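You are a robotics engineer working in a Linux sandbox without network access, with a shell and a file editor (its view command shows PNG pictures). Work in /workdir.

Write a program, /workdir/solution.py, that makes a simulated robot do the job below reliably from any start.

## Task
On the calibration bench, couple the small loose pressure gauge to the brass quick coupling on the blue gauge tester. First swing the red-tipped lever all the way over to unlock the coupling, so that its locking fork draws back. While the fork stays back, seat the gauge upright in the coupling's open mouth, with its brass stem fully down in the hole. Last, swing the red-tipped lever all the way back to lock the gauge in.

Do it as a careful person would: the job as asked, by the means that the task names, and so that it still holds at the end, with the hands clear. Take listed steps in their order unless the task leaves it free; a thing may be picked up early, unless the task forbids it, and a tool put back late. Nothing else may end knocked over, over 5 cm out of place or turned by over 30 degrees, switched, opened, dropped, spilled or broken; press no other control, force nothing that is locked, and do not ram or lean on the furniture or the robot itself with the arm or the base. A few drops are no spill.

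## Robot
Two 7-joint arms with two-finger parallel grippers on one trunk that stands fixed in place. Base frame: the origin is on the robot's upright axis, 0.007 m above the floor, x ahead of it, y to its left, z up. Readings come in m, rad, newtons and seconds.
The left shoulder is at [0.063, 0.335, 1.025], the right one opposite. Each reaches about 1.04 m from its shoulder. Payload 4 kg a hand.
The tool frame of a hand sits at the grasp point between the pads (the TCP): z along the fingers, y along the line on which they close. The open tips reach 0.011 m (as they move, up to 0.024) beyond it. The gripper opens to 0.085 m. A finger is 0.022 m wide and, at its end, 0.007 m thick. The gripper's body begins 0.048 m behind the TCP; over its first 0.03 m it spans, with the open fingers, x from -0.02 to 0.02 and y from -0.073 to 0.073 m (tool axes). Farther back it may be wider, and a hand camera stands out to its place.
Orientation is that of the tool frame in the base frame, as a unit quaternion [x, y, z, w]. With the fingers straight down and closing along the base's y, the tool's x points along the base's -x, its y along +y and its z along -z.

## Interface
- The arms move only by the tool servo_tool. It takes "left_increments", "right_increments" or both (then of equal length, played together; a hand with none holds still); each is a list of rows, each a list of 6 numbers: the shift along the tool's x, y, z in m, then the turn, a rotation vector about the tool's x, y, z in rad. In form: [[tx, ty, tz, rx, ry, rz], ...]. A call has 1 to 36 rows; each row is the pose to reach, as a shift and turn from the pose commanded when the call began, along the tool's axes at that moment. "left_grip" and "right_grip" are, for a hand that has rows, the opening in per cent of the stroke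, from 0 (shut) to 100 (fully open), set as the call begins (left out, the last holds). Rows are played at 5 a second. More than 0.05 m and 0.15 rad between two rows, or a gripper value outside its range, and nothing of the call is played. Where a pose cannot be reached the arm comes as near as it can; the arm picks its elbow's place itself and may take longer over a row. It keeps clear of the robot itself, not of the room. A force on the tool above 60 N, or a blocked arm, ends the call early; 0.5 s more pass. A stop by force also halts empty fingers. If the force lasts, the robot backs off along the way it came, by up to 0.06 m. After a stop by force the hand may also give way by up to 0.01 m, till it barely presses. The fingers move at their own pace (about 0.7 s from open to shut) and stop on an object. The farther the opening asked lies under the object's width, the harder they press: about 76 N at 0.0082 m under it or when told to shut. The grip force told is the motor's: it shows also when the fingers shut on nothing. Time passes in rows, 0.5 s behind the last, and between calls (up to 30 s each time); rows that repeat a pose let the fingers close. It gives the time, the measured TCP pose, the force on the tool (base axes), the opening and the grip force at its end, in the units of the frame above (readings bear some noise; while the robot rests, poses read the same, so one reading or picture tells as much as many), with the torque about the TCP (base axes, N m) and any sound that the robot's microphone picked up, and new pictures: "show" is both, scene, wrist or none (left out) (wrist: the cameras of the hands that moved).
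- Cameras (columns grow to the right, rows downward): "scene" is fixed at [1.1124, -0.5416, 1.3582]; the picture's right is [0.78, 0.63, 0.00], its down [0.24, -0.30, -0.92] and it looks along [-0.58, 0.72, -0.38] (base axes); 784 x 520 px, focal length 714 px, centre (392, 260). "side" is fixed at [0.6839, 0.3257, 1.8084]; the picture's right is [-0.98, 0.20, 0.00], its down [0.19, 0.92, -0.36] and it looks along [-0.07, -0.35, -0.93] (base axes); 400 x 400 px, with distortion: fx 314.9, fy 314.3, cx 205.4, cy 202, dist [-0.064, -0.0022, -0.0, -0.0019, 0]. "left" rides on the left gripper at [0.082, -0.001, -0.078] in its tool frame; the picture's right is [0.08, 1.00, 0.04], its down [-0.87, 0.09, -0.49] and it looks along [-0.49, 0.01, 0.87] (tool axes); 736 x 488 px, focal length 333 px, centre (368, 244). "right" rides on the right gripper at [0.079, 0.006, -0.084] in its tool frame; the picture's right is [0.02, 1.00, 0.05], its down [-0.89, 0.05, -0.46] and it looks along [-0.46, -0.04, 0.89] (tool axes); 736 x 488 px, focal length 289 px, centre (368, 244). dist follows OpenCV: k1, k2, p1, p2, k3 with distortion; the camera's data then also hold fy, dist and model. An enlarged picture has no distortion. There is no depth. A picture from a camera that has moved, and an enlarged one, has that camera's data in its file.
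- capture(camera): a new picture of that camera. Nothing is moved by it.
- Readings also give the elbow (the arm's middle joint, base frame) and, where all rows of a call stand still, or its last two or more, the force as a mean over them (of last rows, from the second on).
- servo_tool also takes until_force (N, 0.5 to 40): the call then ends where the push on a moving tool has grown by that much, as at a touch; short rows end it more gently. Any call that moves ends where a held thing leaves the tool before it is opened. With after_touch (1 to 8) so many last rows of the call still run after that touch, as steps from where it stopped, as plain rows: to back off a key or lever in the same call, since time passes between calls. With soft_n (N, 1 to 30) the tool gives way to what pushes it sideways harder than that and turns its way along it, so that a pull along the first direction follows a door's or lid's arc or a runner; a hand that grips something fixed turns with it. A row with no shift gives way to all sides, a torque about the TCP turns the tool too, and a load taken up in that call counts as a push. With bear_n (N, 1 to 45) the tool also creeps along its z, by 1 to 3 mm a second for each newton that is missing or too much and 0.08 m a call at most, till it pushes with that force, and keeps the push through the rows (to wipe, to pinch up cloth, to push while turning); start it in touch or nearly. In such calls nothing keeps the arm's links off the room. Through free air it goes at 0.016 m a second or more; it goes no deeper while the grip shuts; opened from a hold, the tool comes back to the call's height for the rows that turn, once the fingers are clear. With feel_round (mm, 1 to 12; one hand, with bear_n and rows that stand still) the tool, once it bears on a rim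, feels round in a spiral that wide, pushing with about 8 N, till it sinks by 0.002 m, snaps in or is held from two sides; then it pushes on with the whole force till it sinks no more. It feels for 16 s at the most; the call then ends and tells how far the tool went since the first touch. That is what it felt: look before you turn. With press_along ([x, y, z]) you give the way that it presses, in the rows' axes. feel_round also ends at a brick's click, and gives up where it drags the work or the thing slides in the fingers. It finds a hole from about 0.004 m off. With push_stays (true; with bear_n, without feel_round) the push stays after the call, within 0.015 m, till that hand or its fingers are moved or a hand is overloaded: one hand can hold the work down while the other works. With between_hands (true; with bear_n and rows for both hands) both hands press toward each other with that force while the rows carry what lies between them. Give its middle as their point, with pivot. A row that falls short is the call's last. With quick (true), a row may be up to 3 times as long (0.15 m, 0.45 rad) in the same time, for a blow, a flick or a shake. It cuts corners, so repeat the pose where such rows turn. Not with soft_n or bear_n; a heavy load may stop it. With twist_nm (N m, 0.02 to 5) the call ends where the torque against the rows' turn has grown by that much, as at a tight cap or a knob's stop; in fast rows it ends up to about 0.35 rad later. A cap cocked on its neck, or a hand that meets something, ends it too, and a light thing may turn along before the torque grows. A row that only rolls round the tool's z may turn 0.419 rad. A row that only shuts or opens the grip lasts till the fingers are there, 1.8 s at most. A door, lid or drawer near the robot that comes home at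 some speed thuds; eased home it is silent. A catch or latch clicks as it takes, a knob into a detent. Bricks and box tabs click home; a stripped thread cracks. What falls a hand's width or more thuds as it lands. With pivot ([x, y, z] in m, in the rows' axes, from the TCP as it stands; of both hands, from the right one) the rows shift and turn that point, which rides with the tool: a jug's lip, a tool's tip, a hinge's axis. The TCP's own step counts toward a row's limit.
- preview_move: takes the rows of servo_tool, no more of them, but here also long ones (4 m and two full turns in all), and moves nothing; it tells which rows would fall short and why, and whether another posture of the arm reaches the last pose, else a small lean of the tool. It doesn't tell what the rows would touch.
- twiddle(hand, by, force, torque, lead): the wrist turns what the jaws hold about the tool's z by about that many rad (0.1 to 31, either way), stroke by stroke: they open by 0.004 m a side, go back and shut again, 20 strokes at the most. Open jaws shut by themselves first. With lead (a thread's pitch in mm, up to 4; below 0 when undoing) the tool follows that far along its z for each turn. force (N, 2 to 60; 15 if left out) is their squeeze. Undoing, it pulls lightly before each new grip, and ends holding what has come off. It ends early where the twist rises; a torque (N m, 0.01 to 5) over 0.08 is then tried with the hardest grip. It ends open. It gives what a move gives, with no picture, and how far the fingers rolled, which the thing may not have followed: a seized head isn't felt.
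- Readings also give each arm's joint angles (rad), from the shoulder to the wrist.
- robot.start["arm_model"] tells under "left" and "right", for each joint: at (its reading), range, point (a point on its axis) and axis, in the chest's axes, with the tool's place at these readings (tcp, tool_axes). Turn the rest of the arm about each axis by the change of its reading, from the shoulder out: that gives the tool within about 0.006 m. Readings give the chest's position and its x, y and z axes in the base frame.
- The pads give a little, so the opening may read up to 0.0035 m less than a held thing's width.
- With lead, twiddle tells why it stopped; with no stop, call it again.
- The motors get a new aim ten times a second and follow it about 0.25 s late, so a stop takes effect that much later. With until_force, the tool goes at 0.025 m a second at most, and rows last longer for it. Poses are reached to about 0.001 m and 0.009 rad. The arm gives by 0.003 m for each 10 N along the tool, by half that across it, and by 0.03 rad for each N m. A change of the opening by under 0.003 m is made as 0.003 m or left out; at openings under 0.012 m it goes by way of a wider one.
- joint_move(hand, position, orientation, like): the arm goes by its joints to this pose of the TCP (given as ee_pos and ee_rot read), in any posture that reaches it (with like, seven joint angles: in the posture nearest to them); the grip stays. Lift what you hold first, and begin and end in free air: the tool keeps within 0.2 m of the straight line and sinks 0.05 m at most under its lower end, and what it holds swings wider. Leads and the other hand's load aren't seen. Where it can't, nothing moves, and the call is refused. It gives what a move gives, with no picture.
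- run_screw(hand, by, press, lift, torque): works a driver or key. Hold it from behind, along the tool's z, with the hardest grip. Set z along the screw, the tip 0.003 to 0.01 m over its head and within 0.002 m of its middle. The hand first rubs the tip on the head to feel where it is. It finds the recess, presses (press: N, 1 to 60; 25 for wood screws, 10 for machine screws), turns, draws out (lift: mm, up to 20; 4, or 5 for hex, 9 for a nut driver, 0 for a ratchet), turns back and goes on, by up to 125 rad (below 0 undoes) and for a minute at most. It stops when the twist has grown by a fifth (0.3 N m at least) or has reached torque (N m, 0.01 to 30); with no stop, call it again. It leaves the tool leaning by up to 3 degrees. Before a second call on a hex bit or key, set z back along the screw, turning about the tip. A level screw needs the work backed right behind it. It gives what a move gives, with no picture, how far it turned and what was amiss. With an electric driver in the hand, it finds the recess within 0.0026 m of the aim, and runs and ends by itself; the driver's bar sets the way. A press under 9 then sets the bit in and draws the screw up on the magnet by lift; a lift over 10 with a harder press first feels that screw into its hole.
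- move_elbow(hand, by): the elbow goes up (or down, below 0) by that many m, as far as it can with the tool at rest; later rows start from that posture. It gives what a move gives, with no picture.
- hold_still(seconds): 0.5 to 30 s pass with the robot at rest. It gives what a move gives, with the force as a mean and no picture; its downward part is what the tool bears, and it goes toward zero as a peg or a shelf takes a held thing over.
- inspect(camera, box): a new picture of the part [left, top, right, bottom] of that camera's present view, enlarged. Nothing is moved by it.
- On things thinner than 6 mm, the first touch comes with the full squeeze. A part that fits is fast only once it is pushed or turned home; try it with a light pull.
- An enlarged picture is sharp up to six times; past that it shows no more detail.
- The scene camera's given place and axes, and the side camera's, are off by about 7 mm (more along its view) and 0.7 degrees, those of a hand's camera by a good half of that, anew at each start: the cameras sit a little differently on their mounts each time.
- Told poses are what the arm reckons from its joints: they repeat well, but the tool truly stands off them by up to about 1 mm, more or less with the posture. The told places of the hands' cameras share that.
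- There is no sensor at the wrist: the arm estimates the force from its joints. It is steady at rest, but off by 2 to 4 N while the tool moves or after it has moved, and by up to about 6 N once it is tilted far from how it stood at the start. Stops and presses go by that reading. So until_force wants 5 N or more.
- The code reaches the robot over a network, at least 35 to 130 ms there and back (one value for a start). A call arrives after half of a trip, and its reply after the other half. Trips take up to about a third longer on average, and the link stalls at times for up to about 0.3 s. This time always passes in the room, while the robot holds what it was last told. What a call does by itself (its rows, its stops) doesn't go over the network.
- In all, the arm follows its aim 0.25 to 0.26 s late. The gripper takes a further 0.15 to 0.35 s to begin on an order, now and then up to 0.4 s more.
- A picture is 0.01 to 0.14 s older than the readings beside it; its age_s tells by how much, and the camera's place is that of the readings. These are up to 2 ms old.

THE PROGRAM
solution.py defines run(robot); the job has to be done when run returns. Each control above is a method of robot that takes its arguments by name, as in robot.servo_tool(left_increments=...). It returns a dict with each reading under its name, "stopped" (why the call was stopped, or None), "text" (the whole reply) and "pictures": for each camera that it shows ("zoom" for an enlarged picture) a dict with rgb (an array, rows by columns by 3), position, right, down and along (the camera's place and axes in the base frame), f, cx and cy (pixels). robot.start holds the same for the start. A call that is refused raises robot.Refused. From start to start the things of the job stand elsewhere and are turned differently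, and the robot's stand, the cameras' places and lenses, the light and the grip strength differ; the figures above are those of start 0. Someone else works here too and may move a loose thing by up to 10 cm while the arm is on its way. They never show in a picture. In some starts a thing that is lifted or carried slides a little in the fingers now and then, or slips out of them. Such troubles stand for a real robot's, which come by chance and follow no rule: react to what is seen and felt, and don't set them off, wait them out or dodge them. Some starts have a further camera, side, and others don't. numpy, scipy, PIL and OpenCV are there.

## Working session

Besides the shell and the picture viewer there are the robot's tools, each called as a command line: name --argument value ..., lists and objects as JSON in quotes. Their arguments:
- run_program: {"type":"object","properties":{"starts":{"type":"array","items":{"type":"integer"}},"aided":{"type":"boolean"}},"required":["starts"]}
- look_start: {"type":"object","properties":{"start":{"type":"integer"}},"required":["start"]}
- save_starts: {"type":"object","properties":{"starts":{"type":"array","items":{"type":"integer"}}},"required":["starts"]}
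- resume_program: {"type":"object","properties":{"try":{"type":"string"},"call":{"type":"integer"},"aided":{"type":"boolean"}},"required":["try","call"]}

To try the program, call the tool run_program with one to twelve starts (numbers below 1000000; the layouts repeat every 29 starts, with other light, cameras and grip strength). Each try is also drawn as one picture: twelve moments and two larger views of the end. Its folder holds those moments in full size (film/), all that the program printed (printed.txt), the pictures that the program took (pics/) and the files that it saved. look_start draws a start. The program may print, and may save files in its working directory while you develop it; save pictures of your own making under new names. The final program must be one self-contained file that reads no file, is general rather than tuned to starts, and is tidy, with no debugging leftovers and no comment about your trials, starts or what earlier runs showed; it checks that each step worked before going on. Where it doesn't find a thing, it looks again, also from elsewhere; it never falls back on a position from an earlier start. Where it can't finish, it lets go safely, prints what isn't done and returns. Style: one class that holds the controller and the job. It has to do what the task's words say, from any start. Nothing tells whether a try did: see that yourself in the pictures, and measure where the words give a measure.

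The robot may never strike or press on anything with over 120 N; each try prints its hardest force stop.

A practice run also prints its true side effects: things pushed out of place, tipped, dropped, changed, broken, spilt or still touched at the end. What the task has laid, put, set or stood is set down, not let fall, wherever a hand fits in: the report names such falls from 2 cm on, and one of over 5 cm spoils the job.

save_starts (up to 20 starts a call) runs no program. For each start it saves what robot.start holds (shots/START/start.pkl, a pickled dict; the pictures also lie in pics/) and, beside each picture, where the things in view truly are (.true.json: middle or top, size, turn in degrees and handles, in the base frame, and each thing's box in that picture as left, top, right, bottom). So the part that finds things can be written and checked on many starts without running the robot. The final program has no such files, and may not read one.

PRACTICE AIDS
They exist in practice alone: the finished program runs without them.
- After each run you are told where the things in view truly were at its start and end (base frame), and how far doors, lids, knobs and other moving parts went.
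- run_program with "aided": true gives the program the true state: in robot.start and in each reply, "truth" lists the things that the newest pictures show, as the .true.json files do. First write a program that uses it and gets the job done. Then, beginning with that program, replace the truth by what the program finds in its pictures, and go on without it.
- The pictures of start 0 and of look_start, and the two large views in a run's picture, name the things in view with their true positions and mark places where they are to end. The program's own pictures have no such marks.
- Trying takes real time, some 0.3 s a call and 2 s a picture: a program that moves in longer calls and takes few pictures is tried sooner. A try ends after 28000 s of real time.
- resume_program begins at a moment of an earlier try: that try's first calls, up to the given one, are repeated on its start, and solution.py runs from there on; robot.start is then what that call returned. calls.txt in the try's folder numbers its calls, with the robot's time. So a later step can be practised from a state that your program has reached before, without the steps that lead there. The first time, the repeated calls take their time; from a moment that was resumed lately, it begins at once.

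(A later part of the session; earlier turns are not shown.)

```bash
cd /workdir && cut -c1-1100 runs/010_start0/printed.txt
```

```text
{'stopped': None, 'text': 'every row is in reach', 'every row is in reach': ''}
{'stopped': None, 'text': 'right hand would fall short: row 2, 3, 4 (row 2: joint 6 at its end (1 is at the shoulder); short by 0.451 m and 0.0 rad; another posture of the arm reaches the last pose)', 'right hand would fall short': 'row 2, 3, 4 (row 2: joint 6 at its end (1 is at the shoulder); short by 0.451 m and 0.0 rad; another posture of the arm reaches the last pose)'}
{'stopped': None, 'text': 't: 9.4\nleft_ee_pos: [0.3348, 0.1719, 1.1875]\nleft_ee_rot: [0.0, 1.0, 0.0, 0.0]\nleft_ft_force: [0.9, -0.7, -0.1]\nleft_torque: [0.15, 0.34, 0.07]\nleft_opening: 0.0853\nleft_finger_force: 0.1\nleft_joint angles: [0.562, 0.016, 0.045, 1.391, 0.0, 1.735, 2.625]\nleft_elbow: [0.0681, 0.3311, 1.4459]\nright_ee_pos: [0.4797, -0.2798, 1.3298]\nright_ee_rot: [0.903, -0.079, 0.42, 0.038]\nright_ft_force: [-2.3, 2.3, 0.8]\nright_torque: [-0.32, 0.08, -0.42]\nright_opening: 0.0853\nright_finger_force: 0.0\nright_joint angles: [-0.295, -0.253, -0.469, 1.477, 0.206, 1.077, -0.407]\nright_elbow: [-0.045, -0.3052, 1.432]\nchest position: [-0.0, -0.0002, 1.0248]\nchest axes: [[1.0, 0.0, 0.0], [0.0, 1.0, 0.0], [0.0, 0.0, 1.0]]', 't': 9.4, 'left_ee_pos': [0.3348, 0.1719, 1.1875], 'left_ee_rot': [0.0, 1.0, 0.0, 0.0], 'left_ft_force': [0.9, -0.7, -0.1], 'left_torque': [0.15, 0.34, 0.07], 'left_opening': 0.0853, 'left_finger_force': 0.1, 'left_joint angles': [0.562, 0.016, 0.045, 1.391, 0.0, 1.735, 2.625], 'left_elbow': [0.0681, 0.3311, 1.4459], 'right_ee_pos': [0.4797, -0.2
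{'stopped': None, 'text': 't: 10.2\nleft_ee_pos: [0.3348, 0.1719, 1.1875]\nleft_ee_rot: [0.0, 1.0, 0.0, 0.0]\nleft_ft_force: [0.8, -0.7, -0.1]\nleft_torque: [0.15, 0.37, 0.07]\nleft_opening: 0.0853\nleft_finger_force: 0.2\nleft_joint angles: [0.562, 0.016, 0.045, 1.391, 0.0, 1.735, 2.625]\nleft_elbow: [0.0681, 0.3311, 1.4459]\nright_ee_pos: [0.4797, -0.2797, 1.3299]\nright_ee_rot: [0.903, -0.079, 0.42, 0.037]\nright_ft_force: [-2.4, 2.5, 0.6]\nright_torque: [-0.33, 0.06, -0.43]\nright_opening: 0.0853\nright_finger_force: 0.1\nright_joint angles: [-0.293, -0.253, -0.469, 1.477, 0.206, 1.077, -0.407]\nright_elbow: [-0.045, -0.3052, 1.432]\nright hand out of reach, approached as far as the arm can: row 1\nchest position: [-0.0, -0.0002, 1.0248]\nchest axes: [[1.0, 0.0, 0.0], [0.0, 1.0, 0.0], [0.0, 0.0, 1.0]]', 't': 10.2, 'left_ee_pos': [0.3348, 0.1719, 1.1875], 'left_ee_rot': [0.0, 1.0, 0.0, 0.0], 'left_ft_force': [0.8, -0.7, -0.1], 'left_torque': [0.15, 0.37, 0.07], 'left_opening': 0.0853, 'left_finger_force': 0.2, 'left_joint angles': [0.562, 0.016, 0.045, 1.391, 0.0, 1.735, 2.625], '
{'stopped': None, 'text': 't: 11.3\nleft_ee_pos: [0.3348, 0.1719, 1.1875]\nleft_ee_rot: [0.0, 1.0, 0.0, 0.0]\nleft_ft_force: [0.8, -0.7, -0.1]\nleft_mean force: [0.84, -0.71, -0.07]\nleft_torque: [0.16, 0.34, 0.04]\nleft_opening: 0.0853\nleft_finger_force: 0.1\nleft_joint angles: [0.562, 0.016, 0.045, 1.391, 0.0, 1.735, 2.625]\nleft_elbow: [0.0681, 0.3311, 1.4459]\nright_ee_pos: [0.4797, -0.2798, 1.3298]\nright_ee_rot: [0.903, -0.079, 0.42, 0.037]\nright_ft_force: [-2.2, 2.3, 0.6]\nright_mean force: [-2.33, 2.35, 0.67]\nright_torque: [-0.31, 0.08, -0.41]\nright_opening: 0.0853\nright_finger_force: 0.1\nright_joint angles: [-0.293, -0.251, -0.469, 1.477, 0.206, 1.077, -0.407]\nright_elbow: [-0.045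, -0.3052, 1.432]\nchest position: [-0.0, -0.0002, 1.0248]\nchest axes: [[1.0, 0.0, 0.0], [0.0, 1.0, 0.0], [0.0, 0.0, 1.0]]', 't': 11.3, 'left_ee_pos': [0.3348, 0.1719, 1.1875], 'left_ee_rot': [0.0, 1.0, 0.0, 0.0], 'left_ft_force': [0.8, -0.7, -0.1], 'left_mean force': [0.84, -0.71, -0.07], 'left_torque': [0.16, 0.34, 0.04], 'left_opening': 0.0853, 'left_finger_force': 0.1, 'left_joint angles
{'stopped': None, 'text': "t: 12.8\nleft_ee_pos: [0.3348, 0.1719, 1.1875]\nleft_ee_rot: [0.0, 1.0, 0.0, 0.0]\nleft_ft_force: [0.8, -0.7, -0.1]\nleft_mean force: [0.85, -0.71, -0.09]\nleft_torque: [0.17, 0.33, 0.07]\nleft_opening: 0.0853\nleft_finger_force: 0.0\nleft_joint angles: [0.562, 0.016, 0.045, 1.391, 0.0, 1.735, 2.625]\nleft_elbow: [0.0681, 0.3311, 1.4459]\nright_ee_pos: [0.4797, -0.2798, 1.3298]\nright_ee_rot: [0.903, -0.079, 0.42, 0.037]\nright_ft_force: [-2.4, 2.5, 0.8]\nright_mean force: [-2.33, 2.34, 0.65]\nright_torque: [-0.34, 0.08, -0.43]\nright_opening: 0.0338\nright_finger_force: 0.1\nright_joint angles: [-0.293, -0.251, -0.469, 1.477, 0.206, 1.077, -0.407]\nright_elbow: [-0.045, -0.3052, 1.432]\nright joints allow a turn about the tool's z of: [3.665, -3.665]\nchest position: [-0.0, -0.0002, 1.0248]\nchest axes: [[1.0, 0.0, 0.0], [0.0, 1.0, 0.0], [0.0, 0.0, 1.0]]", 't': 12.8, 'left_ee_pos': [0.3348, 0.1719, 1.1875], 'left_ee_rot': [0.0, 1.0, 0.0, 0.0], 'left_ft_force': [0.8, -0.7, -0.1], 'left_mean force': [0.85, -0.71, -0.09], 'left_torque': [0.17, 0.33, 0.07], 'l
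{'stopped': None, 'text': "t: 14.0\nleft_ee_pos: [0.3348, 0.1719, 1.1875]\nleft_ee_rot: [0.0, 1.0, 0.0, 0.0]\nleft_ft_force: [0.9, -0.8, -0.1]\nleft_mean force: [0.85, -0.71, -0.07]\nleft_torque: [0.17, 0.35, 0.05]\nleft_opening: 0.0853\nleft_finger_force: 0.0\nleft_joint angles: [0.562, 0.016, 0.045, 1.391, 0.0, 1.735, 2.625]\nleft_elbow: [0.0681, 0.3311, 1.4459]\nright_ee_pos: [0.4865, -0.2811, 1.3371]\nright_ee_rot: [0.903, -0.079, 0.42, 0.038]\nright_ft_force: [-3.5, 1.2, 0.8]\nright_mean force: [-3.36, 0.96, 0.73]\nright_torque: [-0.36, -0.01, -0.29]\nright_opening: 0.0338\nright_finger_force: 0.1\nright_joint angles: [-0.297, -0.23, -0.476, 1.44, 0.215, 1.094, -0.405]\nright_elbow: [-0.0361, -0.307, 1.4341]\nright joints allow a turn about the tool's z of: [3.665, -3.665]\nchest position: [-0.0, -0.0002, 1.0248]\nchest axes: [[1.0, 0.0, 0.0], [0.0, 1.0, 0.0], [0.0, 0.0, 1.0]]", 't': 14.0, 'left_ee_pos': [0.3348, 0.1719, 1.1875], 'left_ee_rot': [0.0, 1.0, 0.0, 0.0], 'left_ft_force': [0.9, -0.8, -0.1], 'left_mean force': [0.85, -0.71, -0.07], 'left_torque': [0.17, 0.35, 0.05], 'l
{'position': array([ 0.4726, -0.2838,  1.4517]), 'right': array([-0.1185, -0.9929, -0.0141]), 'down': array([-0.9184,  0.1151, -0.3786]), 'along': array([ 0.3775, -0.032 , -0.9254]), 'f': 288.6, 'cx': 368.0, 'cy': 244.0, 'age_s': 0.031}
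{'stopped': None, 'text': '2.44 times; it has an f, cx and cy of its own', '2.44 times; it has an f, cx and cy of its own': ''}
{'position': array([ 0.4914, -0.2872,  1.4753]), 'right': array([-0.1184, -0.9929, -0.014 ]), 'down': array([-0.9183,  0.1149, -0.3789]), 'along': array([ 0.3778, -0.032 , -0.9254]), 'f': 704.1, 'cx': 777.9, 'cy': 351.4, 'age_s': 0.023, 'rgb': (488, 736, 3)}
(<class '__main__.Refused'>, <class 'Exception'>, <class 'BaseException'>, <class 'object'>)
```

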